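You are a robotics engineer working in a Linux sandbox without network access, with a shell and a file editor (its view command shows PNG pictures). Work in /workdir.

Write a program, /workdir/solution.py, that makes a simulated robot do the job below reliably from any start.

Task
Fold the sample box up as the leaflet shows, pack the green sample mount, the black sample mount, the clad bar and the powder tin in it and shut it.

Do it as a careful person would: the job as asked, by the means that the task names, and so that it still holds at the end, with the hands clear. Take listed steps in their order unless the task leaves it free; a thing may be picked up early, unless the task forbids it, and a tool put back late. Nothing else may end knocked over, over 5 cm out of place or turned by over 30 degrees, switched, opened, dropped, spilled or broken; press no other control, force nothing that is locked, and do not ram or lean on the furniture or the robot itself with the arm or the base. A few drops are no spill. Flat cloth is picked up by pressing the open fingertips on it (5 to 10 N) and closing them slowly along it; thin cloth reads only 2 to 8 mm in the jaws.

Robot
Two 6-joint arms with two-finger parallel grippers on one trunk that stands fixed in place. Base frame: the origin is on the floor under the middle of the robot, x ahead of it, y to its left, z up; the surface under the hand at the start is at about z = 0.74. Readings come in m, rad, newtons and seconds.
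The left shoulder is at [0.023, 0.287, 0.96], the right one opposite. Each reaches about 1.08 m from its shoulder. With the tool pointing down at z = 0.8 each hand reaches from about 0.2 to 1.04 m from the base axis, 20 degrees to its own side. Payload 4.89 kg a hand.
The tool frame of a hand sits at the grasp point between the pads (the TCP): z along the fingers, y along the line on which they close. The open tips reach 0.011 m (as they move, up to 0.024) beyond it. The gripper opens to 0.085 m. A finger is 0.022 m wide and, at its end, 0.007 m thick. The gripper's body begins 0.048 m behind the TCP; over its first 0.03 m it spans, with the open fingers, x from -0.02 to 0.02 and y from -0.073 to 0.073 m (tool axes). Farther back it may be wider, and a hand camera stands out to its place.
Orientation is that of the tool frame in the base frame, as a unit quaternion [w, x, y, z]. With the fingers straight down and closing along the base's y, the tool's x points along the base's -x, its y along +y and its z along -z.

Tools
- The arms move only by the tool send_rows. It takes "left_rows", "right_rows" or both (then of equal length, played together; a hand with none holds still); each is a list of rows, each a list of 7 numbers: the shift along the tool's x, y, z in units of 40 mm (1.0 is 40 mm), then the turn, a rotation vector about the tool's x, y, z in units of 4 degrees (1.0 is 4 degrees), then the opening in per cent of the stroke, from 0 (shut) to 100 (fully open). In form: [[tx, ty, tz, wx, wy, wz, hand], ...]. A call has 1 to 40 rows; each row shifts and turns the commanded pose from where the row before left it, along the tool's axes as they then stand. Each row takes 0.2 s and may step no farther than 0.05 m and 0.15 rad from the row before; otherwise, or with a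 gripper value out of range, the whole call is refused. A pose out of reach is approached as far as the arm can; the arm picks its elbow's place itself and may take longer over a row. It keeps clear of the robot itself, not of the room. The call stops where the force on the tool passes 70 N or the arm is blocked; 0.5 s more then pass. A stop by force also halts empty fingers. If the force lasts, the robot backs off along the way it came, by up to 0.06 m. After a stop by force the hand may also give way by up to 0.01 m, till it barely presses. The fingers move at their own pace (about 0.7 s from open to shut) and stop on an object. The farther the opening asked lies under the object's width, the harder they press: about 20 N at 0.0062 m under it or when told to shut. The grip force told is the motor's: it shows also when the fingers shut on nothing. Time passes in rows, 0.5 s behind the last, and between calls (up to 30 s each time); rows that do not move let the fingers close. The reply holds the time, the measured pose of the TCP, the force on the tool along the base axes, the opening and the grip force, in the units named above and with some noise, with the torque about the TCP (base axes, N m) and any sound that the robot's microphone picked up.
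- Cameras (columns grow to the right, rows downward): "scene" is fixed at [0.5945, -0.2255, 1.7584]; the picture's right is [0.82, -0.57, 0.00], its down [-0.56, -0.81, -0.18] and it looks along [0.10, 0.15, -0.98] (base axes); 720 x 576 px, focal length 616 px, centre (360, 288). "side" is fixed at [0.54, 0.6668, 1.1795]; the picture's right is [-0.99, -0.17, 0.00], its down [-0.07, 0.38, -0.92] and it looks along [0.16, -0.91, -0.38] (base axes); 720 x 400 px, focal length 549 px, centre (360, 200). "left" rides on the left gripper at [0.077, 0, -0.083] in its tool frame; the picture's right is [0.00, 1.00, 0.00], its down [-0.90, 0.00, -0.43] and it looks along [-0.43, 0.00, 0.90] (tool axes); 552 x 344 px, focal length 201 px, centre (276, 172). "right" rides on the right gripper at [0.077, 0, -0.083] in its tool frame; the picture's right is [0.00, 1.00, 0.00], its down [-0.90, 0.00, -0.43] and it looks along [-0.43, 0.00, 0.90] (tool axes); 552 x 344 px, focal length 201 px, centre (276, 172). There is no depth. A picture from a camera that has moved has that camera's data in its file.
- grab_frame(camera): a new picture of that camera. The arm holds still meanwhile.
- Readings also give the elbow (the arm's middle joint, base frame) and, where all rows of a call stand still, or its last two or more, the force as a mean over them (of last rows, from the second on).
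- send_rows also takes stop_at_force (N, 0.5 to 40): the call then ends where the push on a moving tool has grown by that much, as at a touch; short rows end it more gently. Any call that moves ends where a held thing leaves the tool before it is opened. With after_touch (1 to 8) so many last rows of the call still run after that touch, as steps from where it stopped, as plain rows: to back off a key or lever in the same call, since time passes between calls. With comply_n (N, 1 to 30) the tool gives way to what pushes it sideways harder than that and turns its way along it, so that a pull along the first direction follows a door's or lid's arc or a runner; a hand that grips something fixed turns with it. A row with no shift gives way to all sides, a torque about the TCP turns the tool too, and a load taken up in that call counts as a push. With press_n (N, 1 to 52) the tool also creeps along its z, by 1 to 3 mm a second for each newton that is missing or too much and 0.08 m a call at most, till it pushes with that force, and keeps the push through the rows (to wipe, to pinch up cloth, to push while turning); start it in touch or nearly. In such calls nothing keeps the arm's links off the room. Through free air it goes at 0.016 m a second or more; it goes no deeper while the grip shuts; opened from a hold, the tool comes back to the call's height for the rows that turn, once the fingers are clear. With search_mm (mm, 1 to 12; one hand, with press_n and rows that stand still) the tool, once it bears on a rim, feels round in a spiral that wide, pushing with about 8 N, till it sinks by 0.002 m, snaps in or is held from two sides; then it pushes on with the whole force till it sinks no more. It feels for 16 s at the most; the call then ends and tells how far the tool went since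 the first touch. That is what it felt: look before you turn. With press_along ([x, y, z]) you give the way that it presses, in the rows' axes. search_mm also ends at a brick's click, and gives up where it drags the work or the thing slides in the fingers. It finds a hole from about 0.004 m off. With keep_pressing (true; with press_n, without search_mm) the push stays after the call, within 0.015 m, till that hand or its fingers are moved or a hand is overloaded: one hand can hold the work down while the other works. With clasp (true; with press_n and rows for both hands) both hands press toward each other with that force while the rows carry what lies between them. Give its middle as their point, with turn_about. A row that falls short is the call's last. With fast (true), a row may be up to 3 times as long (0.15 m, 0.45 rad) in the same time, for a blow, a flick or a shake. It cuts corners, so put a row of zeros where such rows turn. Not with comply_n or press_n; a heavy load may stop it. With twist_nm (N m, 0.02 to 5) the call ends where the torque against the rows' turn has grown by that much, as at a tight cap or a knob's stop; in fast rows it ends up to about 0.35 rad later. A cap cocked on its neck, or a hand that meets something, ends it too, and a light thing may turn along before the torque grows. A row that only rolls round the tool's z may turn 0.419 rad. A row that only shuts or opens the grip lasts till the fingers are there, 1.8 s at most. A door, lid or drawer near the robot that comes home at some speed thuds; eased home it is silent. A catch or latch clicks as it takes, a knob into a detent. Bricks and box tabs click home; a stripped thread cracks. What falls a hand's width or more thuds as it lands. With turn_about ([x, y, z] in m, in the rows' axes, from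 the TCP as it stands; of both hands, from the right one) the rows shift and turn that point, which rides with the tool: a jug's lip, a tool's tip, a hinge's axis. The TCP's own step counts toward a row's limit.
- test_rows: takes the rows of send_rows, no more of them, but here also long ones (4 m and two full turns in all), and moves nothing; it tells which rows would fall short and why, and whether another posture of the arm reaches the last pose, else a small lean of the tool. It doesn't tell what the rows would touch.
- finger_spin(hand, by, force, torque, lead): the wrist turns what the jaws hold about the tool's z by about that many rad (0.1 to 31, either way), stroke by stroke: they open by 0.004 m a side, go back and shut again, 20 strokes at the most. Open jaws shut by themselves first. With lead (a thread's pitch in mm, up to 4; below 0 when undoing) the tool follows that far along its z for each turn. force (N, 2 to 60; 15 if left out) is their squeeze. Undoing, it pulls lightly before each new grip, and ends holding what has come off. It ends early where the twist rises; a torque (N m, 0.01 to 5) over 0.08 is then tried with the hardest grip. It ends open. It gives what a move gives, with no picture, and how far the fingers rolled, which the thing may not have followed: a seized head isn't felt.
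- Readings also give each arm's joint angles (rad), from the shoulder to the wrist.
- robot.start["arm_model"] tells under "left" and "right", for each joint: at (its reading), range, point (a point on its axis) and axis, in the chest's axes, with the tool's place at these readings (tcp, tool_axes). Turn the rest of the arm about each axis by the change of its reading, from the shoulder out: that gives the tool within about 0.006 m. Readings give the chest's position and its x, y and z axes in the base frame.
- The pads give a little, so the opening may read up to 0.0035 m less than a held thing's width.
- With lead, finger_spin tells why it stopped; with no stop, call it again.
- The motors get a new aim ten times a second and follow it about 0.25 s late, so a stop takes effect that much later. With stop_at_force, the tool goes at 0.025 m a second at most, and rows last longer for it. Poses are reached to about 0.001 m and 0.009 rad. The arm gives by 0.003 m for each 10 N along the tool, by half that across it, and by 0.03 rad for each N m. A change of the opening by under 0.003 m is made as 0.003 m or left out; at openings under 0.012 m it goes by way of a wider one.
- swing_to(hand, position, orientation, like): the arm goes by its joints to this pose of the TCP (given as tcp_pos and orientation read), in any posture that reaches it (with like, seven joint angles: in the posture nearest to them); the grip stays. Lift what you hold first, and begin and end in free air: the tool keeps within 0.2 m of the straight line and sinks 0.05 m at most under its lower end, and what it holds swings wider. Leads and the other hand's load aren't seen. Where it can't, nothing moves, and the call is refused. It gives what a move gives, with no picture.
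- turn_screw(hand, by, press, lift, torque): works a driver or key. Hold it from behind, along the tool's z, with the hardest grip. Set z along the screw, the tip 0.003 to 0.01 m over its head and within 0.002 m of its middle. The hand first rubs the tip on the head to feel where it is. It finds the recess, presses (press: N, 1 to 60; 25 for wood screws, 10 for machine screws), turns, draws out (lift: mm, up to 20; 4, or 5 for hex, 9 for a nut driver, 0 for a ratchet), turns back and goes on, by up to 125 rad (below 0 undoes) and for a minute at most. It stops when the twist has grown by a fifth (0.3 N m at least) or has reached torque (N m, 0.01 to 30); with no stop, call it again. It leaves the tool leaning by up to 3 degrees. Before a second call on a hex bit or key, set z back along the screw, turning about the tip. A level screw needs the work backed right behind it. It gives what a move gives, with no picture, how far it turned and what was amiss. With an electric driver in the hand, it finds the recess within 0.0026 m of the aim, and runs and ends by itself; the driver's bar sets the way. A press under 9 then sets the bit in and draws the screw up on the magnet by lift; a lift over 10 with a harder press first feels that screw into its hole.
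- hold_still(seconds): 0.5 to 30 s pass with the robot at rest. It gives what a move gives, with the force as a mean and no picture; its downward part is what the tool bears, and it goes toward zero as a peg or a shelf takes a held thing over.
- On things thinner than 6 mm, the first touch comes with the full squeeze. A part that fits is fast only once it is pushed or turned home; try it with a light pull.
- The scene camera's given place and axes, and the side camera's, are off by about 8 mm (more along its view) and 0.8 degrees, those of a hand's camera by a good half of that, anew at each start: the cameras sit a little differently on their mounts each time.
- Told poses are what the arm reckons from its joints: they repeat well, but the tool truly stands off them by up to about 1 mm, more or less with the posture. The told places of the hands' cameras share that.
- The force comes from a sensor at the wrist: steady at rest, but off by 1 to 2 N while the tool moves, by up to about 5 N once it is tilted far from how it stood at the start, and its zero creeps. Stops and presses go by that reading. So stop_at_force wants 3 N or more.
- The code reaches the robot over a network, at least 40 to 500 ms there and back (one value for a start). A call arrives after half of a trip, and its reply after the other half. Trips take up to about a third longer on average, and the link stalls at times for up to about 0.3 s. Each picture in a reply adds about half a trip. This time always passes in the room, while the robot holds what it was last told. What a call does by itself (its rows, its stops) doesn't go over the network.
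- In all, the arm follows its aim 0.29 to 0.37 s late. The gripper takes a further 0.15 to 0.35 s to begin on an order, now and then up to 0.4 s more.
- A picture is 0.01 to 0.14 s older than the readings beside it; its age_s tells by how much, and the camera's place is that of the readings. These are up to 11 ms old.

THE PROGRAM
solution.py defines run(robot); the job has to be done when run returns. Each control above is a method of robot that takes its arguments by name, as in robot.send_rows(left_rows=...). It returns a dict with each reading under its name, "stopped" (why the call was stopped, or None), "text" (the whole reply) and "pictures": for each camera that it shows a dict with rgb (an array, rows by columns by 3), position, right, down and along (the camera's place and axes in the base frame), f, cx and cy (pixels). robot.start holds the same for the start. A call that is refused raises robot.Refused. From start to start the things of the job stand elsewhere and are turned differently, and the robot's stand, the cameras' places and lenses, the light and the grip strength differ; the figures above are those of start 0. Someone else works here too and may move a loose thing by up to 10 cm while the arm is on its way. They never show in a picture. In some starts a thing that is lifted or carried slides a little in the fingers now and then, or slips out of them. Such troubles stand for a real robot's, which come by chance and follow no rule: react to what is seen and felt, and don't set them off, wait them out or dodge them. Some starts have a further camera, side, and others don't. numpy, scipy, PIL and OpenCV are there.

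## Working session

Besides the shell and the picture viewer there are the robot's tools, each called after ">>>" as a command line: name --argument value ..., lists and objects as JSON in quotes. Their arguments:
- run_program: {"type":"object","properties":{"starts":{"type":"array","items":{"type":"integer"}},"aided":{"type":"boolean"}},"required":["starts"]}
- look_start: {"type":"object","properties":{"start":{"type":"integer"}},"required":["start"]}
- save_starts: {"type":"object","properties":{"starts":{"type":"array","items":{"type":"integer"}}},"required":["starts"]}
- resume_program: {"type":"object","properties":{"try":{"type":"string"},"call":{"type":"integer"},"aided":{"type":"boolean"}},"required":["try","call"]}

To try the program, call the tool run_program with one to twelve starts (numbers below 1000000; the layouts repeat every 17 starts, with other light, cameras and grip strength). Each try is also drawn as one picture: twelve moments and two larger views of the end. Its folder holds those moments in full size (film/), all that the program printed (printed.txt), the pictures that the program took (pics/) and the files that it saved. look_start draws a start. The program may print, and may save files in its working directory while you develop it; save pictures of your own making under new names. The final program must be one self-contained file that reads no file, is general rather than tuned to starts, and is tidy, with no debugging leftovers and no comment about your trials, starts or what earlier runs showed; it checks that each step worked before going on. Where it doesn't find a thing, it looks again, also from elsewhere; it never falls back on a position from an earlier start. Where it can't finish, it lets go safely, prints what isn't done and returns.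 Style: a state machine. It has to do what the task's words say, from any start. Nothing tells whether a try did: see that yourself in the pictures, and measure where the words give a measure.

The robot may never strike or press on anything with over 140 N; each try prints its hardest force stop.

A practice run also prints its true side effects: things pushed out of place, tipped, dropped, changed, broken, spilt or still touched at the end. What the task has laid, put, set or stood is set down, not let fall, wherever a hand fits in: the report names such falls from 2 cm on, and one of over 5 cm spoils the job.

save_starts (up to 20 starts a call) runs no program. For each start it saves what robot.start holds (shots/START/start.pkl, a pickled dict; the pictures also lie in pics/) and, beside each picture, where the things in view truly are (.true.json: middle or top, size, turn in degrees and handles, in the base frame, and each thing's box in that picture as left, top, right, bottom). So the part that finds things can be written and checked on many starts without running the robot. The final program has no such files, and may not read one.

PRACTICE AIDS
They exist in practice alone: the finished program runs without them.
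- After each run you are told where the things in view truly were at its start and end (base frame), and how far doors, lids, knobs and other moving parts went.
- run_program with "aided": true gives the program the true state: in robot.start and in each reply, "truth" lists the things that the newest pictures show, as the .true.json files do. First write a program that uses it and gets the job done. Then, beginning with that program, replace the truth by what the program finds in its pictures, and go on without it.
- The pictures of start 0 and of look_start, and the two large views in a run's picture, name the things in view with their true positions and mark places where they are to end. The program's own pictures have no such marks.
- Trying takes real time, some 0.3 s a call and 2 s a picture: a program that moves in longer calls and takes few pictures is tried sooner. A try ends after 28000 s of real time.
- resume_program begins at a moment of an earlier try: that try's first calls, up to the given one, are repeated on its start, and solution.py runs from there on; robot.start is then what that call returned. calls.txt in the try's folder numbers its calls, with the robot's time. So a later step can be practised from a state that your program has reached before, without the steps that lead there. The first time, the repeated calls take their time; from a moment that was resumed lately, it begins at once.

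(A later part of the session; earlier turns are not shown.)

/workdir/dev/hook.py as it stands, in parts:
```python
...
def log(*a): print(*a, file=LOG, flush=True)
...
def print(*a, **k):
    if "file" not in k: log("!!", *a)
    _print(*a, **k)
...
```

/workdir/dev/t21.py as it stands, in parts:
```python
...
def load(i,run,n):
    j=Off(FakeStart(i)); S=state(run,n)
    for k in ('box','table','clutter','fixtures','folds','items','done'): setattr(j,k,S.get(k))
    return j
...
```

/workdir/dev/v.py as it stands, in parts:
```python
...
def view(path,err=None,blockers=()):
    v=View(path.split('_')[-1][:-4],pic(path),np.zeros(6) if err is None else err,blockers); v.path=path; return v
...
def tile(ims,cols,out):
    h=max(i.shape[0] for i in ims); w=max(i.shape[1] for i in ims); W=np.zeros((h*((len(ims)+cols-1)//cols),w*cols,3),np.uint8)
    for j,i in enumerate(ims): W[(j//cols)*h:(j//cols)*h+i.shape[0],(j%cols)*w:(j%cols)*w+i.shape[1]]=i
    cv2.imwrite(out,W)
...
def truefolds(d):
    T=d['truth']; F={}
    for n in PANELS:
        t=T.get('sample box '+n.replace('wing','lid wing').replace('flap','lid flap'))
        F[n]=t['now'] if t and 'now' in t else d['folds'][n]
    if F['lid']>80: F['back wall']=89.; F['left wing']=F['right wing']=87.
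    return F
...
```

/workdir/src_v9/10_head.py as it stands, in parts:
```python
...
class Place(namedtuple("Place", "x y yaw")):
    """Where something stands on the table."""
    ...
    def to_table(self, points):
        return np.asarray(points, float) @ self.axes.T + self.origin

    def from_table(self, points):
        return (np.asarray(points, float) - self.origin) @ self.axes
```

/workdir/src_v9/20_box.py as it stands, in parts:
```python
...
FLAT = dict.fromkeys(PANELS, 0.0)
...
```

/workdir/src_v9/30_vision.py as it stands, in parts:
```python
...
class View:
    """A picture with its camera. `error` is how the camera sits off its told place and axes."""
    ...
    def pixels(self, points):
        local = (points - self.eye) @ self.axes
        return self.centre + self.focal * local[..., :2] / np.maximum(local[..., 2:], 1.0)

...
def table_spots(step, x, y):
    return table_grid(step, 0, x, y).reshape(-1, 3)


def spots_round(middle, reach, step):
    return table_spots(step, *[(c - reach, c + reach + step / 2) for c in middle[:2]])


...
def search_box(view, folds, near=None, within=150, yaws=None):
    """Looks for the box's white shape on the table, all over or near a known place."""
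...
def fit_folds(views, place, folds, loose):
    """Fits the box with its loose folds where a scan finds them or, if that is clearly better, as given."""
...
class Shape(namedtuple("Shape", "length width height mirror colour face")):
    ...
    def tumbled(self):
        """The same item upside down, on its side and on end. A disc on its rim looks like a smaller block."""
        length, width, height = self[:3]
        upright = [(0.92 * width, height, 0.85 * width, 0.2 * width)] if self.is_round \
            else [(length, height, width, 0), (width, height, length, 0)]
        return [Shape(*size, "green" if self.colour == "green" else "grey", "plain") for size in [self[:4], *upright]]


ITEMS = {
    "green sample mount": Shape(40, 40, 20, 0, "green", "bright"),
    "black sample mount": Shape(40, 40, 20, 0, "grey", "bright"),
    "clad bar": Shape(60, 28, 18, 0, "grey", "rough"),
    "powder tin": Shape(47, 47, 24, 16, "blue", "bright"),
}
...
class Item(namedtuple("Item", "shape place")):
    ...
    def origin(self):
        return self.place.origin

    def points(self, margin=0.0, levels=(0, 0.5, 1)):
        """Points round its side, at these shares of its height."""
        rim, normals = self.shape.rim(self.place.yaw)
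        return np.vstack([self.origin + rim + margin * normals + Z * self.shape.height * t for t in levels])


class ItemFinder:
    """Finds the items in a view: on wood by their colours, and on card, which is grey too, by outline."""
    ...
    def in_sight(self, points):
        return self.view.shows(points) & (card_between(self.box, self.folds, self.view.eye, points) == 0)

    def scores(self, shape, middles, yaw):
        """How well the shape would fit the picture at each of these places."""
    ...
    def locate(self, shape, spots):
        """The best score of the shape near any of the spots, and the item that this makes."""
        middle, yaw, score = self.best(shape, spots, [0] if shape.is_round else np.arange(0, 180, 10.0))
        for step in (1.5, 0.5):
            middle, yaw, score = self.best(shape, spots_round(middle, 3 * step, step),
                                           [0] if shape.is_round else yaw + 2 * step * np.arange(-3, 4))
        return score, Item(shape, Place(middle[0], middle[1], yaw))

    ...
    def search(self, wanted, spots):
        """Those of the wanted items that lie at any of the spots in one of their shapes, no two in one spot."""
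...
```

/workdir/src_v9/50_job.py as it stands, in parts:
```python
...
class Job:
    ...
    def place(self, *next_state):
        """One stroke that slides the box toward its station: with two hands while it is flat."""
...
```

View /workdir/dev/o.png

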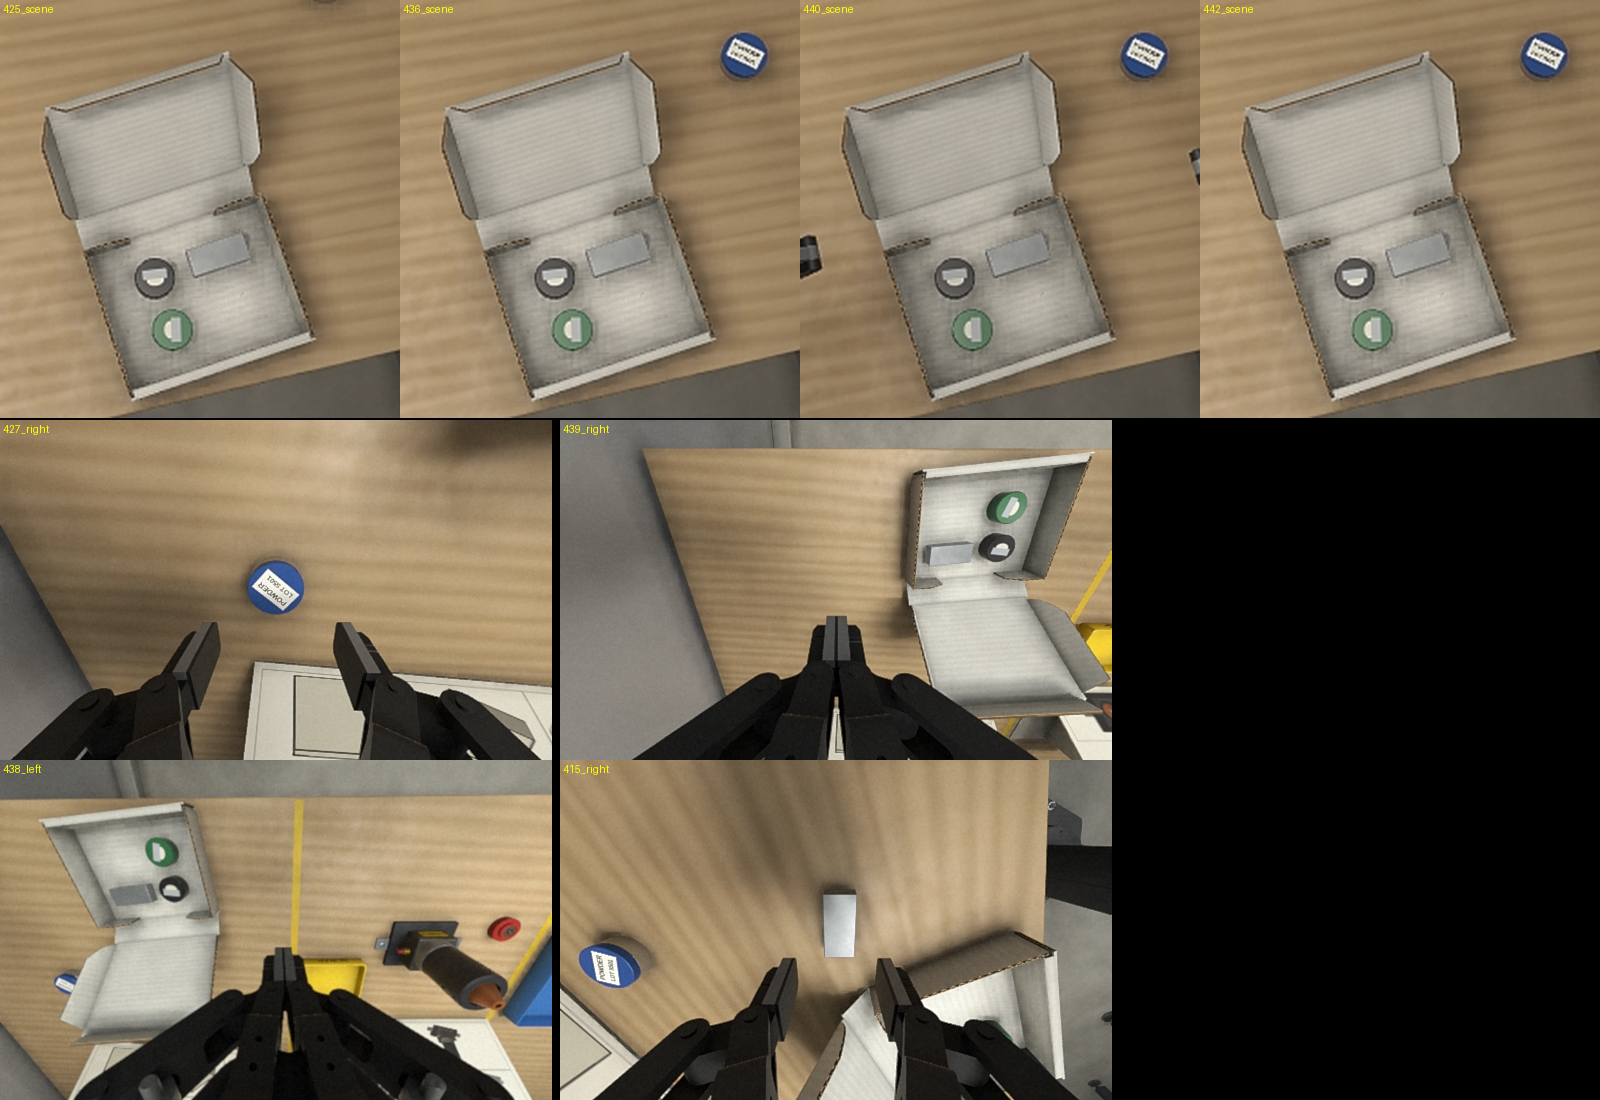

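```bash
cd /workdir && cat dev/build.py; echo ------; cat dev/hook.py; echo ------; cat dev/dry.py; echo ------; cat dev/p_drop.py; echo -----; cat dev/t29.py; echo -----; cat dev/util.py; ls -d src*; nproc
```

```text
# build.py [final] | [stop=STATE] [from=runs/xxx:CALL]
import sys,glob,base64,zlib,pickle,re
A=dict(a.split('=',1) if '=' in a else (a,1) for a in sys.argv[1:])
s=''.join(open(f).read().rstrip('\n')+'\n\n' for f in sorted(glob.glob('/workdir/src/*.py'))).rstrip('\n')+'\n'
if 'final' not in A:
    st='';c0=0;first={}
    if 'from' in A:
        r,c0=A['from'].split(':'); st=base64.b64encode(zlib.compress(open(f'/workdir/runs/{r}/state_{c0}.pkl','rb').read())).decode()
        m=pickle.load(open('/workdir/shots/0/start.pkl','rb'))
    s+=f"\nSTOP={A.get('stop','')!r}\nCALL0={c0}\nSTATE={st!r}\nCHEAT={'cheat' in A}\n"+open('/workdir/dev/hook.py').read()
if 'patch' in A: exec(open('/workdir/dev/'+A['patch']).read())
open('/workdir/solution.py','w').write(s); compile(s,'solution.py','exec')
------


# ================= development hook (not part of the final program)
import pickle, time, traceback, base64
np.set_printoptions(precision=1, suppress=True, linewidth=200)
LOG = open("log.txt", "w"); SHOTS = open("shots.pkl", "wb")
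def log(*a): print(*a, file=LOG, flush=True)
def short(n): return "".join(w[0] for w in n.replace("sample box ", "").replace("lid wing","wing").split()) if n not in ("flap", "sample box flap") else "fl"
class Spy:
    def __init__(s, r): s.r, s.start, s.Refused, s.n, s.job, s.T, s.seen = r, r.start, r.Refused, CALL0, None, {}, {}
    def __getattr__(s, name):
        def call(**k):
            rep = getattr(s.r, name)(**k); s.n += 1; J = s.job
            for t in rep.get("truth") or []: s.T[t["name"]] = t
            if name == "grab_frame":
                pickle.dump(dict(n=s.n, camera=k["camera"], balls=np.vstack([J.hands.balls(h) for h in HANDS]), truth=dict(s.T), box=J.box and tuple(J.box), folds=dict(J.folds), errors=J.errors), SHOTS); SHOTS.flush()
                return rep
            J.hands.reply = rep; box = J.box or TABLE; msg = f"#{s.n} {rep['clock']:.0f}s " + ("wait" if name == "hold_still" else "".join(o[0] for o in k if "rows" not in o))
            for h in HANDS:
                f = box.axes.T @ J.hands.force(h)
                if h + "_rows" in k or name == "hold_still":
                    msg += f" |{h[0]} {box.from_table(J.hands.tip(h))} e{box.axes.T @ (J.hands.measured(h).point - J.hands.aim[h].point)} F{f.round().astype(int)} o{J.hands.opening(h):.1f}".replace("  ", " ").replace("[ ", "[")
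                elif np.abs(f).max() > 4: msg += f" |{h[0]} F{f.round().astype(int)}"
            extra = [l[:70] for l in rep["text"].split("\n") if not l.startswith(("left_", "right_", "chest", "clock", "left joints", "right joints"))]
            log(msg, *extra, s.changes()); return rep
        return call
    def folds(s): return {short(n): round(t["now"]) for n, t in s.T.items() if "now" in t and n.startswith("sample box")}
    def changes(s):
        now = s.folds(); new = {k: v for k, v in now.items() if abs(s.seen.get(k, 0) - v) > 1}; s.seen.update(new)
        return " ".join(f"{k}:{v}" for k, v in new.items())
    def miss(s, place):
        t = s.T.get("sample box")
        return "" if not t else f"miss {place.origin[:2] - np.array(t['centre'][:2]) * 1000} {(place.yaw - t['yaw']) % 180 - 90:.1f}"
class Stop(BaseException): pass
class DevJob(Job):
    def next_state(s):
        st = Job.next_state(s); spy = s.hands.robot
        log(f"== after #{spy.n} next {st} box {np.array(s.box) if s.box else None} cpu {time.process_time():.0f} true {' '.join(f'{k}:{v}' for k, v in spy.folds().items() if v)}")
        d = {k: v for k, v in s.__dict__.items() if k != "hands"}; d["aim"] = s.hands.aim; d["start"] = {k: spy.start[k] for k in ("arm_model", "chest position")}; d["T"] = spy.T
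        pickle.dump(plain(d), open(f"state_{spy.n}.pkl", "wb"))
        if st and STOP and " ".join(st).startswith(STOP): raise Stop
        return st
    def measure(s, views, place):
        unsure = list(s.guesses[0]); f = Job.measure(s, views, place); spy = s.hands.robot; T = spy.folds()
        log(f"   look#{spy.n} match {f.match:.2f} doubt {f.doubt:.2f} moved {f.place.origin[:2] - place.origin[:2]} {f.place.yaw - place.yaw:.1f}", spy.miss(f.place), *[f"{short(n)} {f.folds[n]:.0f}/{T.get(short(n))}" for n in unsure])
        if CHEAT and "sample box" in spy.T:
            folds = {n: spy.T.get("sample box " + n.replace("wing", "lid wing"), spy.T.get("sample box " + n, {})).get("now", f.folds[n]) for n in PANELS}
            t = spy.T["sample box"]; true = Place(t["centre"][0] * 1000, t["centre"][1] * 1000, wrap(t["yaw"] + 90))
            g = fit_box(views, true, folds, (), (4, 2.5)); log(f"      cheat match {g.match:.2f} doubt {g.doubt:.2f}", spy.miss(g.place))
            return Fit(g.place if np.linalg.norm(g.place.origin - true.origin) < 2.2 and abs(wrap(g.place.yaw - true.yaw)) < 1 else true, folds, 1, 0)
        return f
    def map_table(s, view, *a):
        Job.map_table(s, view, *a); T = s.hands.robot.T
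        log(f"   items#{s.hands.robot.n} {view.camera}", *[f"{n[:5]}{'' if p.shape == ITEMS[n] else '[flip]' if p.shape.height == ITEMS[n].height else '[side]'} {np.array(p.place)}" + (f" miss {np.linalg.norm(p.origin[:2] - np.array(T[n]['centre'][:2]) * 1000):.1f}" if n in T else "") for n, p in s.items.items()])
    def carry(s, name, grasp, way, *a):
        log("   carry", name, tuple(grasp), np.array(way[-1])); return Job.carry(s, name, grasp, way, *a)
    def draw_out(s, name):
        log("   draw_out", name); return Job.draw_out(s, name)
    def survey(s):
        Job.survey(s); log("   table", np.array(s.table), s.hands.robot.miss(s.box), {k: v.round(1).tolist() for k, v in s.errors.items()})
KINDS = {c.__name__: c for c in (Place, Table, Hold, Pose, Item, Shape)}
def plain(v):
    if type(v).__name__ in KINDS: return ("NT", type(v).__name__, [plain(x) for x in v])
    if isinstance(v, Area): return ("AREA", np.packbits(v.distances == 0))
    if type(v) is dict: return {k: plain(x) for k, x in v.items()}
    if type(v) is tuple: return ("T", [plain(x) for x in v])
    return v
def rich(v):
    if type(v) is dict: return {k: rich(x) for k, x in v.items()}
    if type(v) is tuple:
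        if v[0] == "NT": return KINDS[v[1]](*map(rich, v[2]))
        if v[0] == "AREA": return Area(np.unpackbits(v[1])[:Area.GRID[..., 0].size].reshape(Area.GRID.shape[:2]))
        return tuple(map(rich, v[1]))
    return v
_print = print
def print(*a, **k):
    if "file" not in k: log("!!", *a)
    _print(*a, **k)
def run(robot):
    spy = Spy(robot)
    if STATE:
        import zlib
        d = rich(pickle.loads(zlib.decompress(base64.b64decode(STATE)))); spy.start = {**d.pop("start"), **robot.hold_still(seconds=0.5)}; spy.T = d.pop("T"); spy.n += 1
    job = spy.job = DevJob(spy)
    if STATE:
        job.hands.aim = d.pop("aim"); job.__dict__.update(d)
        job.items = {n: p if isinstance(p, Item) else Item(ITEMS[n], p) for n, p in job.items.items()}
    try: job.run()
    except Stop: pass
    except Exception: log(traceback.format_exc()); raise
------
exec(open('/workdir/dev/v.py').read())
import inspect
class Mock:
    class Refused(Exception): pass
    def __init__(s,i):
        s.start=FakeStart(i).start; H=Hands(s); s.P=dict(H.aim); s.arms=H.arms; s.F={h:0 for h in HANDS}; s.t=0; s.worst={}; s.q={h:s.arms[h].zero for h in HANDS}; s.B={h:H.balls(h) for h in HANDS}
    def give(s,h): a=s.P[h].axes; return a@(Hands.GIVE*(a.T@(Z*s.F[h])))
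    def note(s,k,v):
        key=(s.job.state,k); s.worst[key]=min(s.worst.get(key,1e9),v)
    def rep(s,stop=None):
        r={'stopped':stop,'text':'heard: click, click','clock':s.t}; fn=[f.function for f in inspect.stack(0)[:9]]
        for h in HANDS:
            p=s.P[h]; x,y,z,w=Rotation.from_matrix(p.axes).as_quat(); o=p.opening+(10 if 'carry' in fn else 3 if 'bend' in fn else 0)
            r.update({h+'_tcp_pos':(p.point+s.give(h)+TABLE_TOP)/1000,h+'_orientation':[w,x,y,z],h+'_opening':o/1000,h+'_contact_force':[0,0,s.F[h]]})
        return r
    def hold_still(s,seconds): s.t+=seconds+.5; return s.rep()
    def send_rows(s,left_rows=None,right_rows=None,**k):
        R={h:r for h,r in (('left',left_rows),('right',right_rows)) if r}; n=len(list(R.values())[0]); feel='feel' in [f.function for f in inspect.stack(0)[:6]]
        for j in range(n):
            for h in R:
                r=np.array(R[h][j])*(0.5 if feel else 1); p=s.P[h]; assert np.linalg.norm(r[:3])*40<=50 and np.linalg.norm(r[3:6])*4<=8.59
                s.P[h]=Pose(p.point+p.axes@r[:3]*40,p.axes@Rotation.from_rotvec(np.radians(r[3:6]*4)).as_matrix(),R[h][j][6]*STROKE/100)
                g=s.give(h); s.F[h]=k.get('press_n',0)
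                if s.F[h]: s.P[h]=s.P[h]._replace(point=s.P[h].point+g-s.give(h))
            if j%3==0 or j==n-1:
                for h in R:
                    p=s.P[h]._replace(point=s.P[h].point+s.give(h)); q=s.arms[h].solve(p); s.note('elbow '+h[0],-1 if q is None else q[2])
                    if q is not None: s.B[h]=np.vstack([s.arms[h].balls(q),gripper_balls(p)])
                a,b=s.B['left'],s.B['right']; D=(np.linalg.norm(a[:,None,:3]-b[None,:,:3],axis=2)-a[:,None,3]-b[None,:,3]); ii,jj=np.unravel_index(D.argmin(),D.shape)
                if D.min()<8 and 'V' in os.environ: print(s.job.state,round(D.min()),ii-len(a),jj-len(b),s.job.box.from_table(a[ii,:3]).round(),s.job.box.from_table(b[jj,:3]).round())
                s.note('arms',D.min())
                s.note('wall',(b[:,1]-b[:,3]).min()-s.wall)
                s.note('stand',(np.hypot(np.linalg.norm(a[:,:2]-s.stand,axis=1).clip(35)-35,(a[:,2]-153).clip(0))-a[:,3]).min())
        s.t+=0.2*n+0.8; return s.rep('changed' if feel else None)
class Dry(Job):
    def next_state(s):
        st=Job.next_state(s); s.state=st and ' '.join(st[:1] if st[0]=='place' else st).replace(' sample mount',''); s.trace.append(s.state); return st
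    def survey(s):
        s.hands.travel(240,**REST); v=startview(s.i,'scene'); T=truth(s.i); s.box=trueplace(s.i); f=fit_box([v],search_box(v,FLAT,s.box,40,[s.box.yaw]),FLAT); v.eye+=s.box.origin-f.place.origin
        s.table=s.tb; s.items={n:Item(ITEMS[n],Place(*from_base(T[n]['centre'])[:2],T[n]['yaw']*(n=='clad bar'))) for n in ITEMS}
        s.clutter=find_clutter(v,s.table,s.box,FLAT,s.items.values())
    def look(s,*a,**k): return [None]
    def view(s,c): return None
    def box_in(s,v): return Fit(s.goal,s.folds,1,0)
    def place(s,*n): s.goal=strokes(s.box,s.station(n))[0]; Job.place(s,*n)
    def hold_front_wall(s,r):
        try: Job.hold_front_wall(s,r)
        except Trouble: pass
    def shut(s): Job.shut(s); s.done.add('shut')
    def bend(s,n):
        Job.bend(s,n); s.folds.update({'back wall':35.,'lid':20.} if n=='flap' else {'back wall':46.,'lid':24.})
    def map_table(s,v): pass
    def look_for_items(s,*a): pass
    def carry(s,name,grasp,way,*a):
        s.trace.append('[%s %d %d %d>%d,%d]'%(grasp.hand[0],grasp.width,wrap(grasp.camera+s.items[name].place.yaw),grasp.lean,*way[-1][:2])); return Job.carry(s,name,grasp,way,*a)
ItemFinder.near=lambda s,p:p
ItemFinder.__init__=lambda s,*a:None
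for i in map(int,sys.argv[1:]):
    m=Mock(i); j=m.job=Dry(m); j.i=i; j.trace=[]; c=from_base(truth(i)['outer cone']['centre']); m.stand=c[:2]; m.wall=c[1]-230-680; j.tb=Table(c[0]-230,m.wall,c[1]-230); t=time.time(); j.run()
    print(i,j.tb[:1],round(m.t),'s',round(time.time()-t),' '.join(x for x in j.trace if x and x.split()[0] not in ('survey','crease','turn_ears','roll_front','lock_front','pack','shut')))
    print('    ',{f'{k[0]}/{k[1]}':round(float(v),2 if 'elb' in k[1] else None) for k,v in m.worst.items() if v<(0.5 if 'elb' in k[1] else 15)})
------
DROP=eval(A['drop'])
a='''        if hands.move(hand, *poses, holding=True) or hands.opening(hand) < grasp.width - 6:
'''
assert s.count(a)==1
s=s.replace(a,'''        if DROP.get(name) and len(way) > 1:
            y = DROP[name].pop(0); g, e = (self.box.from_table(p.origin) for p in way[-2:]); t = (abs(g[1]) - y) / abs(g[1] - e[1])
            hands.move(hand, *poses[:-1], poses[-2]._replace(point=poses[-2].point + t * (poses[-1].point - poses[-2].point)))
            hands.grip(hand, grasp.width + 8); self.carrying = None; self.fallen.add(name)
            raise Trouble("dropped for the test")
'''+a)
s=s.replace('RECOVER = ("recover",)\n','RECOVER = ("recover",)\nDROP=%r\n'%DROP)
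-----
exec(open('/workdir/dev/v.py').read())
def finals():
    for run in sorted(os.listdir('/workdir/runs')):
        p=f'/workdir/runs/{run}/log.txt'
        if not os.path.exists(p) or int(run[:3])<50: continue
        for l in open(p):
            if l.startswith('   look#') and ' lw ' in l and ' rw ' in l and ' fl ' in l: yield run,int(l.split('#')[1].split()[0]),l.strip()
if __name__=='__main__':
    for r,n,l in finals(): print(r,l[:160])
-----
import numpy as np, json, pickle, cv2
def cam_of(path):
    c=json.load(open(path.replace('.png','.json')))
    for k in('position','right','down','along'): c[k]=np.array(c[k])
    c['rgb']=cv2.imread(path)[:,:,::-1].copy()
    return c
def ray(c,u,v):
    return c['along']+c['right']*(u-c['cx'])/c['f']+c['down']*(v-c['cy'])/c['f']
def onz(c,u,v,z):
    d=ray(c,u,v); return c['position']+d*(z-c['position'][2])/d[2]
def proj(c,P):
    d=np.asarray(P,float)-c['position']; w=d@c['along']
    return np.stack([c['cx']+c['f']*(d@c['right'])/w,c['cy']+c['f']*(d@c['down'])/w],-1)
src
src_v1
src_v2
src_v3
src_v4
src_v5
src_v6
src_v7
src_v8
src_v9
2
```

```bash
cd /workdir && sed -n 186,292p solution.py; sed -n 415,440p solution.py; sed -n 498,546p solution.py; sed -n 1368,1383p solution.py; sed -n 1877,1908p solution.py
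```

```text
        hit = (s > 0) & (s < nearest)
        hit[hit] = inside(PANELS[name].outline, a + s[hit, None] * (b[hit] - a))
        nearest[hit], white[hit] = s[hit], whiteness(side * axes[2, 2])
    return white


def whiteness(upward):
    return 0.2 + 0.8 * ramp(upward, 0.1, 0.7)


# ---------------------------------------------------------------- pictures

class View:
    """A picture with its camera. `error` is how the camera sits off its told place and axes."""

    def __init__(self, camera, picture, error, blockers=()):
        self.camera = camera
        self.rgb = np.asarray(picture["rgb"], np.float32)
        self.focal = picture["f"]
        self.centre = vec(picture["cx"], picture["cy"]) - 0.5
        self.told_eye = from_base(picture["position"])
        self.told_axes = Rotation.from_matrix(
            np.stack([picture["right"], picture["down"], picture["along"]], 1)).as_matrix()
        self.correct(error)
        self.covered = self.cover(blockers)
        self.wood = self.wood_colour()
        self.shades = (self.rgb / self.wood @ [[-0.5, 0.5, -0.3], [-0.5, 0.5, -0.3], [1, -1, 0]]).astype(np.float32)

    def wood_colour(self):
        colours = cv2.GaussianBlur(self.rgb, (0, 0), 1.0)[::3, ::3].reshape(-1, 3) + 1
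        red, green, blue = colours.T
        warmth = np.log(red / blue)
        likely = (warmth > 0.15) & (warmth < 1.3) & (green > 0.6 * red) & (green < 1.1 * red) & (red > 50)
        likely &= green ** 2 < 1.35 * red * blue
        if likely.sum() < 100:
            return vec(170, 130, 90)
        return np.median(colours[likely & (warmth > np.percentile(warmth[likely], 90) - 0.2)], 0)

    def cover(self, balls):
        """1 where one of the robot's balls is in the picture."""
        rows, columns = np.mgrid[:self.rgb.shape[0]:4, :self.rgb.shape[1]:4] + 1.5
        rays = unit(self.rays(np.stack([columns, rows], -1)))
        covered = np.zeros(rows.shape, np.float32)
        for *middle, radius in balls:
            offset = middle - self.eye
            if offset @ offset > radius ** 2:
                covered[rays @ offset > np.sqrt(offset @ offset - radius ** 2)] = 1
        return cv2.resize(covered, self.rgb.shape[1::-1])

    def rays(self, pixels):
        flat = (pixels - self.centre) / self.focal
        return np.concatenate([flat, np.ones_like(flat[..., :1])], -1) @ self.axes.T

    def correct(self, error):
        self.eye = self.told_eye + self.told_axes @ error[:3]
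        self.axes = self.told_axes @ Rotation.from_rotvec(np.radians(error[3:6])).as_matrix()

    def pixels(self, points):
        local = (points - self.eye) @ self.axes
        return self.centre + self.focal * local[..., :2] / np.maximum(local[..., 2:], 1.0)

    def shows(self, points, margin=3):
        """Which points lie in the picture and are not behind the robot."""
        pixels = self.pixels(points)
        seen = ((pixels > margin) & (pixels < vec(*self.rgb.shape[1::-1]) - 1 - margin)).all(-1)
        return seen & (self.sample(self.covered, pixels) < 0.5)

    @staticmethod
    def sample(image, pixels):
        count = pixels.size // 2
        grid = np.zeros((count // 1024 + 1, 1024, 2), np.float32)
        grid.reshape(-1, 2)[:count] = pixels.reshape(-1, 2)
        values = cv2.remap(image, grid, None, cv2.INTER_LINEAR, borderMode=cv2.BORDER_REPLICATE)
        return values.reshape(-1, *image.shape[2:])[:count].reshape(pixels.shape[:-1] + image.shape[2:])

    def at(self, image, points):
        return self.sample(image, self.pixels(points))

    @cached_property
    def colours(self):
        """How much each pixel is of each colour, from 0 to 1, judged against the wood."""
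        soft = cv2.GaussianBlur(self.rgb, (0, 0), 0.7)
        red, green, blue = np.log((soft + 3) / (self.wood + 3)).astype(np.float32).transpose(2, 0, 1)
        cool = ramp(blue - red, 0.1, 0.3)
        dark = 1 - ramp(np.exp(green), 0.36, 0.54)
        found = {"blue": ramp(blue - red, 0.55, 0.8) * ramp(blue - green, 0.32, 0.46),
                 "green": ramp(2 * green - red - blue, -0.03, 0.06) * ramp(green - red, 0.17, 0.25),
                 "yellow": ramp(green - blue, 0.25, 0.45) * ramp(red - blue, 0.25, 0.45)}
        found["grey"] = np.maximum(cool, dark) * (1 - found["blue"]) * (1 - found["green"])
        found["wood"] = (1 - ramp(np.abs(blue - red), 0.15, 0.35)) * (1 - found["green"]) * (1 - dark)
        found["light"] = np.exp(green)
        return found

    def drops(self, kinds, pixels, normals, offsets):
        """How steeply each kind of shade falls at these offsets along the normals."""
        along = normals[:, ::-1] * (1, -1)
        line = pixels[:, None] + normals[:, None] * offsets[None, :, None]
        falls = sum(self.sample(self.shades, line - 0.9 * normals[:, None] + s * along[:, None])
                    - self.sample(self.shades, line + 0.9 * normals[:, None] + s * along[:, None])
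                    for s in (-1.2, 0, 1.2)) / 3
        return falls[np.arange(len(kinds)), :, kinds]


WHITE_ENDS, WHITE_BEGINS, DARK_ENDS = range(3)
Edges = namedtuple("Edges", "view index face kind pixel normal")




def table_grid(step, z, x, y):
    xs, ys = np.arange(*x, step, dtype=float), np.arange(*y, step, dtype=float)
    return np.stack(np.broadcast_arrays(xs[:, None], ys[None], z), -1)


def table_spots(step, x, y):
    return table_grid(step, 0, x, y).reshape(-1, 3)


def spots_round(middle, reach, step):
    return table_spots(step, *[(c - reach, c + reach + step / 2) for c in middle[:2]])


def folded_outlines(place, folds):
    return [PANELS[name].outline @ axes.T + shift
            for name, (axes, shift) in panel_frames(place, folds).items()]


def fill(shape, outlines):
    mask = np.zeros(shape, np.uint8)
    for outline in outlines:
        cv2.fillPoly(mask, [np.round(outline * 8).astype(np.int32)], 1, shift=3)
    return mask

# ---------------------------------------------------------------- the table

class Area:
    """A part of the table top, which tells how far points are from it."""

    STEP = 3.0
    GRID = table_grid(STEP, 0, (250, 1300), (-900, 500))

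    def __init__(self, mask):
        self.distances = self.STEP * cv2.distanceTransform(1 - mask.astype(np.uint8), cv2.DIST_L2, 5)

    @classmethod
    def within(cls, outlines):
        return cls(fill(cls.GRID.shape[:2], [((o - cls.GRID[0, 0]) / cls.STEP)[:, 1::-1] for o in outlines]))

    def distance(self, points):
        return View.sample(self.distances, ((points - self.GRID[0, 0]) / self.STEP)[..., 1::-1])


def opened(mask, width):
    return cv2.morphologyEx(mask.astype(np.uint8), cv2.MORPH_OPEN, np.ones((width, width), np.uint8)) > 0


Table = namedtuple("Table", "front wall line")


def find_table(view, box):
    """How far the wood reaches to the front and to the wall, and the yellow line left of the box."""
    grid = Area.GRID
    seen = view.shows(grid)
    wood = opened((view.at(view.colours["wood"], grid) > 0.5) & seen, 9)
    rows, columns = np.flatnonzero(wood.sum(1) > 25), np.flatnonzero(wood.sum(0) > 25)
    if not len(rows) or not len(columns):
        return None
    yellow = (view.at(view.colours["yellow"], grid) > 0.5) & seen & (grid[..., 1] > box.y)
    line = np.flatnonzero(yellow[rows[0]:rows[0] + 130].sum(0) > 20)
    return Table(grid[rows[0], 0, 0], grid[0, columns[0], 1], grid[0, line[0], 1] if len(line) else np.inf)


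def find_clutter(view, table, box, folds, items):
    """Where things that are no part of the job stand, or hide the table."""
    grid = Area.GRID
    ours = [view.pixels(o) for o in folded_outlines(box, folds)]
    ours += [cv2.convexHull(view.pixels(item.points(4)).astype(np.float32))[:, 0] for item in items]
    ours = cv2.dilate(fill(view.rgb.shape[:2], ours), np.ones((5, 5), np.uint8)).astype(np.float32)
    bare = view.at(view.colours["wood"] + ours, grid) > 0.5
    return Area(opened(~bare & view.shows(grid) & (grid[..., 0] > table.front), 8))


    def at(self, point, axes, opening=0.0, edge=(0, 0, 0), step=40.0):
        return tip_pose(self.box, point, axes, opening, edge)._replace(step=step)

    def headroom(self):
        """A height at which fingertips pass over the box."""
        return max(70.0, folded_rims(self.box, self.folds)[0][:, 2].max() + 20)

    def let_go(self, to_rest=False):
        """Takes both hands off the box, each to its own side."""
        self.holding = None
        height = max(self.headroom(), 175 * to_rest)
        x, y, _ = self.box.to_table(PIVOT)
        aside = {hand: tip_pose(TABLE, (min(x, 680), max(y + 200 * s, self.table.wall + 210), height + 20), down(180))
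                 for hand, s in SIDE.items()}
        self.hands.travel(height, **(REST if to_rest else aside))

    def shut(self):
        """Lowers the lid, steers the flap inside the front wall, and presses the lid home."""
        hands, front = self.hands, self.at_front_wall

        def on_top(lid, step):
            return self.on_lid_corner(90, lid, 110, max(0, 90 - lid), -45, lean=0, opening=0, step=step)

        self.overview()
        if not all(map(self.packed, ITEMS)):
            return
        self.let_go()
        self.look(*HANDS)
        if self.slope() < 140:
            self.lower_lid()
        else:
            self.expect(AJAR, SHUT, SPRUNG)
            hands.travel(self.headroom(), left=front(-110, 90), right=on_top(55, 40))
        hands.move_both({"left": [front(-110, 75), front(-95, 51)], "right": [on_top(72, 8)]})
        hands.move("left", front(-64, 51, 3))
        hands.move("right", on_top(80, 3))
        hands.move("left", front(-90, 56, 8))
        hands.move("right", on_top(85, 4), on_top(90, 4), on_top(93, 4), stop_at_force=15)
        is_home = hands.tip("right")[2] < 41
        if is_home:
            self.expect(SHUT, AJAR, SPRUNG)
            hands.wait(7)
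        hands.shift("right", 12 * Z, 4)
        self.let_go()
        self.look(*HANDS)
        if is_home and 176 < self.slope() < 188 and min(self.folds[name] for name in AJAR) > 45:
            self.done.add("shut")
```

```bash
cd /workdir && cat dev/v.py | head -60; cat > dev/t30.py <<'EOF'
exec(open('/workdir/dev/v.py').read())
from PIL import Image, ImageDraw
def pic(path):
    c=json.load(open(path.replace('.png','.json'))); c['rgb']=cv2.imread(path)[:,:,::-1].copy(); return c
r='/workdir/runs/069_start221/pics/'
folds=dict(FLAT); folds.update({n:89.5 for n in FLAT}); folds.update({'back wall':35.,'lid':20.,'flap':70,'left wing':80,'right wing':80,'floor':0})
folds={k:folds[k] for k in FLAT}
print(folds)
box=Place(597,-142,5)
for n in (425,436,440,442,446,452):
    v=View('scene',pic(r+f'{n}_scene.png'),np.zeros(6))
    p=search_box(v,folds,box,60,box.yaw+np.arange(-6,7,2))
    f=fit_folds([v],p,folds,['back wall','lid','flap','left wing','right wing'])
    F=ItemFinder(v,f.place,f.folds)
    x,y,_=f.place.to_table((32,-33,0))
    flip=ITEMS['clad bar'].tumbled()[0]
    s,it=F.locate(flip,spots_round((x,y),9,3))
    print(n,round(f.match,2),np.round(f.place),'near',round(s,2),f.place.from_table(it.origin).round())
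    spots=table_spots(4,(500,1000),(-590,330))
    for o in ((-24,34),(30,34)): spots=spots[np.linalg.norm(spots-f.place.to_table((*o,0)),axis=1)>28]
    spots=spots[(np.abs(f.place.from_table(spots)[:,:2]-(80,0))<(200,150)).all(1)]
    for sh in [ITEMS['clad bar']]+ITEMS['clad bar'].tumbled():
        g=F.search({'b':[sh]},spots)
        if g: print('    ',tuple(sh),f.place.from_table(g['b'].origin).round(),round(float(F.scores(sh,g['b'].origin[None],g['b'].place.yaw)[0]),2))
EOF
python3 dev/t30.py
```

```text
import sys,glob,json,os,pickle,time
import numpy as np,cv2
np.set_printoptions(precision=2,suppress=True,linewidth=170)
for f in sorted(glob.glob('/workdir/src/*.py')): exec(compile(open(f).read(),f,'exec'))
def pic(path):
    c=json.load(open(path.replace('.png','.json'))); c['rgb']=cv2.imread(path)[:,:,::-1].copy(); return c
def view(path,err=None,blockers=()):
    v=View(path.split('_')[-1][:-4],pic(path),np.zeros(6) if err is None else err,blockers); v.path=path; return v
def truth(i):
    T={}
    for f in glob.glob(f'/workdir/shots/{i}/pics/*.true.json'):
        for t in json.load(open(f))['things']: T[t['name']]=t
    return T
def trueplace(i):
    t=truth(i)['sample box']; return Place(t['centre'][0]*1000,t['centre'][1]*1000,wrap(t['yaw']+90))
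def draw(v,place,folds,k=2,reach=2.5):
    im=cv2.resize(v.rgb.astype(np.uint8)[:,:,::-1],None,fx=k,fy=k,interpolation=cv2.INTER_CUBIC)
    E=expected_edges(v,place,folds); F=find_edges(E,reach); m=edge_misses([F],place,folds); ok={(i,f) for i,f,x in zip(F.index,F.face,m) if abs(x)<1}
    for i,f,kind,p in zip(E.index,E.face,E.kind,E.pixel):
        cv2.circle(im,tuple(np.round(((p+0.5)*k-0.5)*8).astype(int)),10,[(0,160,0),(255,120,0),(0,220,220)][kind] if (i,f) in ok else [(0,0,255),(255,0,255),(0,120,255)][kind],-1,cv2.LINE_AA,3)
    return im
def tile(ims,cols,out):
    h=max(i.shape[0] for i in ims); w=max(i.shape[1] for i in ims); W=np.zeros((h*((len(ims)+cols-1)//cols),w*cols,3),np.uint8)
    for j,i in enumerate(ims): W[(j//cols)*h:(j//cols)*h+i.shape[0],(j%cols)*w:(j%cols)*w+i.shape[1]]=i
    cv2.imwrite(out,W)
class FakeStart:
    def __init__(s,i): s.start=pickle.load(open(f'/workdir/shots/{i}/start.pkl','rb'))
def startview(i,cam):
    H=Hands(FakeStart(i)); return View(cam,H.reply['pictures'][cam],np.zeros(6),np.vstack([H.balls(h) for h in HANDS]))
exec(open('/workdir/dev/hook.py').read().split('KINDS =')[1].split('_print =')[0].join(['KINDS =','']))
def state(run,n): return rich(pickle.load(open(f'/workdir/runs/{run}/state_{n}.pkl','rb')))
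def picfiles(run):
    calls=[l.split() for l in open(f'/workdir/runs/{run}/calls.txt')]
    ns=[int(c[0]) for c in calls if 'grab_frame' in c]
    fs=[f for f in sorted(glob.glob(f'/workdir/runs/{run}/pics/*.png'),key=lambda f:int(os.path.basename(f).split('_')[0])) if not os.path.basename(f).startswith('000')]
    return dict(zip(ns[len(ns)-len(fs):],fs))
def shots(run):
    out={}
    p=f'/workdir/runs/{run}/shots.pkl'
    if os.path.exists(p):
        f=open(p,'rb')
        while True:
            try: d=pickle.load(f); out[d['n']]=d
            except EOFError: break
    return out
def runviews(run,ns,S):
    out=[]; P=picfiles(run); B=shots(run)
    for n in ns:
        f=P[n]; c=f.split('_')[-1][:-4]
        out.append(view(f,S['errors'][c],B[n]['balls'] if n in B else ()))
    return out

def truefolds(d):
    T=d['truth']; F={}
    for n in PANELS:
        t=T.get('sample box '+n.replace('wing','lid wing').replace('flap','lid flap'))
        F[n]=t['now'] if t and 'now' in t else d['folds'][n]
    if F['lid']>80: F['back wall']=89.; F['left wing']=F['right wing']=87.
    return F
def looks(run):
{'floor': 0, 'front wall': 89.5, 'wall top': 89.5, 'inner wall': 89.5, 'back wall': 35.0, 'lid': 20.0, 'flap': 70, 'left side': 89.5, 'left wing': 80, 'left front ear': 89.5, 'left back ear': 89.5, 'right side': 89.5, 'right wing': 80, 'right front ear': 89.5, 'right back ear': 89.5}
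425 0.83 [ 604. -131.    5.] near 0.38 [ 34. -34.   0.]
     (60, 18, 28, 0, 'grey', 'plain') [148.  95.   0.] 0.53
     (28, 18, 60, 0, 'grey', 'plain') [132.  96.   0.] 0.54
436 0.84 [ 604. -131.    5.] near 0.36 [ 34. -34.   0.]
     (60, 18, 28, 0, 'grey', 'plain') [148.  95.   0.] 0.53
     (28, 18, 60, 0, 'grey', 'plain') [132.  96.   0.] 0.54
440 0.85 [ 604. -130.    6.] near 0.3 [ 38. -34.   0.]
     (60, 18, 28, 0, 'grey', 'plain') [148.  95.   0.] 0.52
442 0.83 [ 604. -131.    5.] near 0.36 [ 34. -34.   0.]
     (60, 18, 28, 0, 'grey', 'plain') [148.  95.   0.] 0.53
     (28, 18, 60, 0, 'grey', 'plain') [131.  95.   0.] 0.54
446 0.83 [ 604. -131.    5.] near 0.36 [ 34. -34.   0.]
     (60, 18, 28, 0, 'grey', 'plain') [148.  95.   0.] 0.53
     (28, 18, 60, 0, 'grey', 'plain') [132.  96.   0.] 0.54
452 0.83 [ 604. -131.    5.] near 0.36 [ 34. -34.   0.]
     (60, 18, 28, 0, 'grey', 'plain') [148.  95.   0.] 0.53
     (28, 18, 60, 0, 'grey', 'plain') [132.  96.   0.] 0.54
```

```bash
cd /workdir && cat > dev/t31.py <<'EOF'
exec(open('/workdir/dev/v.py').read())
r='/workdir/runs/069_start221/pics/'
folds={n:89.5 for n in FLAT}; folds.update({'back wall':35.,'lid':20.,'flap':70,'left wing':80,'right wing':80,'floor':0})
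box=Place(604,-131,5)
v=view(r+'436_scene.png')
f=fit_folds([v],box,folds,['back wall','lid','flap','left wing','right wing']); print(f)
F=ItemFinder(v,f.place,f.folds)
im=cv2.resize(v.rgb.astype(np.uint8)[:,:,::-1],None,fx=4,fy=4,interpolation=cv2.INTER_CUBIC)
for sh,at in ((ITEMS['clad bar'].tumbled()[0],(32,-33)),(ITEMS['clad bar'].tumbled()[1],(148,95)),(ITEMS['clad bar'].tumbled()[2],(132,96))):
    s,it=F.locate(sh,spots_round(f.place.to_table((*at,0)),9,3)); print(sh,s,it.place,F.in_sight(it.points(0,[1])).mean(),F.in_sight(it.points(0,[0])).mean())
    for p in v.pixels(it.points(0,[1])): cv2.circle(im,tuple(np.round((p+.5)*4-.5).astype(int)),2,(0,0,255),-1)
soft=cv2.GaussianBlur(v.rgb,(0,0),0.7); L=np.log((soft+3)/(v.wood+3)); cool=L[...,2]-L[...,0]
def g(a,lo,hi): return cv2.cvtColor(cv2.resize((np.clip((a-lo)/(hi-lo),0,1)*255).astype(np.uint8),None,fx=4,fy=4,interpolation=cv2.INTER_NEAREST),cv2.COLOR_GRAY2BGR)
c=lambda a:a[190*4:400*4,290*4:470*4]
tile([c(im),c(g(cool,0.3,0.9)),c(g(F.thing,0,1)),c(g(F.light,-0.6,0.6))],2,'/workdir/dev/o.png')
im=cv2.imread('/workdir/dev/o.png'); cv2.imwrite('/workdir/dev/o.png',cv2.resize(im,None,fx=.75,fy=.75,interpolation=cv2.INTER_AREA))
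EOF
python3 dev/t31.py; tail -20 dev/v.py; ls runs | awk -F_ '$1>=56' | tr '\n' ' '
```

```text
Fit(place=Place(x=np.float64(604.1695138338379), y=np.float64(-130.65127160369894), yaw=np.float64(5.478053464925733)), folds={'floor': 0, 'front wall': 89.5, 'wall top': 89.5, 'inner wall': 89.5, 'back wall': np.float64(31.352930501430528), 'lid': np.float64(23.17149308397366), 'flap': np.float64(66.07301489733018), 'left side': 89.5, 'left wing': np.float64(90.0), 'left front ear': 89.5, 'left back ear': 89.5, 'right side': 89.5, 'right wing': np.float64(55.07641746548699), 'right front ear': 89.5, 'right back ear': 89.5}, match=np.float64(0.8370165745856354), doubt=np.float64(0.21541115031793642))
Shape(length=60, width=28, height=18, mirror=0, colour='grey', face='plain') 0.3620603217401056 Place(x=np.float64(641.1736921490099), y=np.float64(-161.44569223038079), yaw=np.float64(95.0)) 1.0 0.0
Shape(length=60, width=18, height=28, mirror=0, colour='grey', face='plain') 0.5271420120683491 Place(x=np.float64(742.4244492471919), y=np.float64(-21.456410483914212), yaw=np.float64(7.0)) 0.6923076923076923 0.6923076923076923
Shape(length=28, width=18, height=60, mirror=0, colour='grey', face='plain') 0.5382786883248223 Place(x=np.float64(726.4020593690079), y=np.float64(-22.988409160101483), yaw=np.float64(7.0)) 0.8846153846153846 0.6923076923076923
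def truefolds(d):
    T=d['truth']; F={}
    for n in PANELS:
        t=T.get('sample box '+n.replace('wing','lid wing').replace('flap','lid flap'))
        F[n]=t['now'] if t and 'now' in t else d['folds'][n]
    if F['lid']>80: F['back wall']=89.; F['left wing']=F['right wing']=87.
    return F
def looks(run):
    """groups of consecutive pictures"""
    B=shots(run); P=picfiles(run); out=[]
    for n in sorted(B):
        if out and out[-1][-1]==n-1: out[-1].append(n)
        else: out.append([n])
    return [g for g in out if B[g[-1]]['camera']=='scene' and B[g[0]]['box'] and any(np.any(e) for e in B[g[0]]['errors'].values())]
_C={}
def getlook(run,g):
    if run not in _C: _C[run]=shots(run),picfiles(run)
    B,P=_C[run]; V=[view(P[n],B[n]['errors'][B[n]['camera']],B[n]['balls']) for n in g]; d=B[g[-1]]; t=d['truth']['sample box']
    return V,Place(t['centre'][0]*1000,t['centre'][1]*1000,wrap(t['yaw']+90)),truefolds(d),d
def short(n): return "".join(w[0] for w in n.split()) if n!='flap' else 'fl'
056_start100 056_start101 056_start103 056_start104 056_start107 056_start108 056_start109 056_start110 057_start121 057_start122 057_start123 057_start127 057_start128 057_start129 057_start130 057_start131 057_start132 057_start133 057_start134 057_start136 059_start109 060_start109 061_start104 062_start104 063_start104 064_start104 065_start170 065_start171 065_start172 065_start173 065_start174 065_start175 065_start176 065_start177 065_start178 065_start179 065_start180 065_start181 066_start182 066_start183 066_start184 066_start185 066_start186 066_start189 066_start190 066_start191 066_start202 066_start213 066_start216 066_start218 067_start185 068_start185 069_start219 069_start220 069_start221 069_start222 069_start223 069_start224 069_start225 069_start226 069_start227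 069_start228 
```

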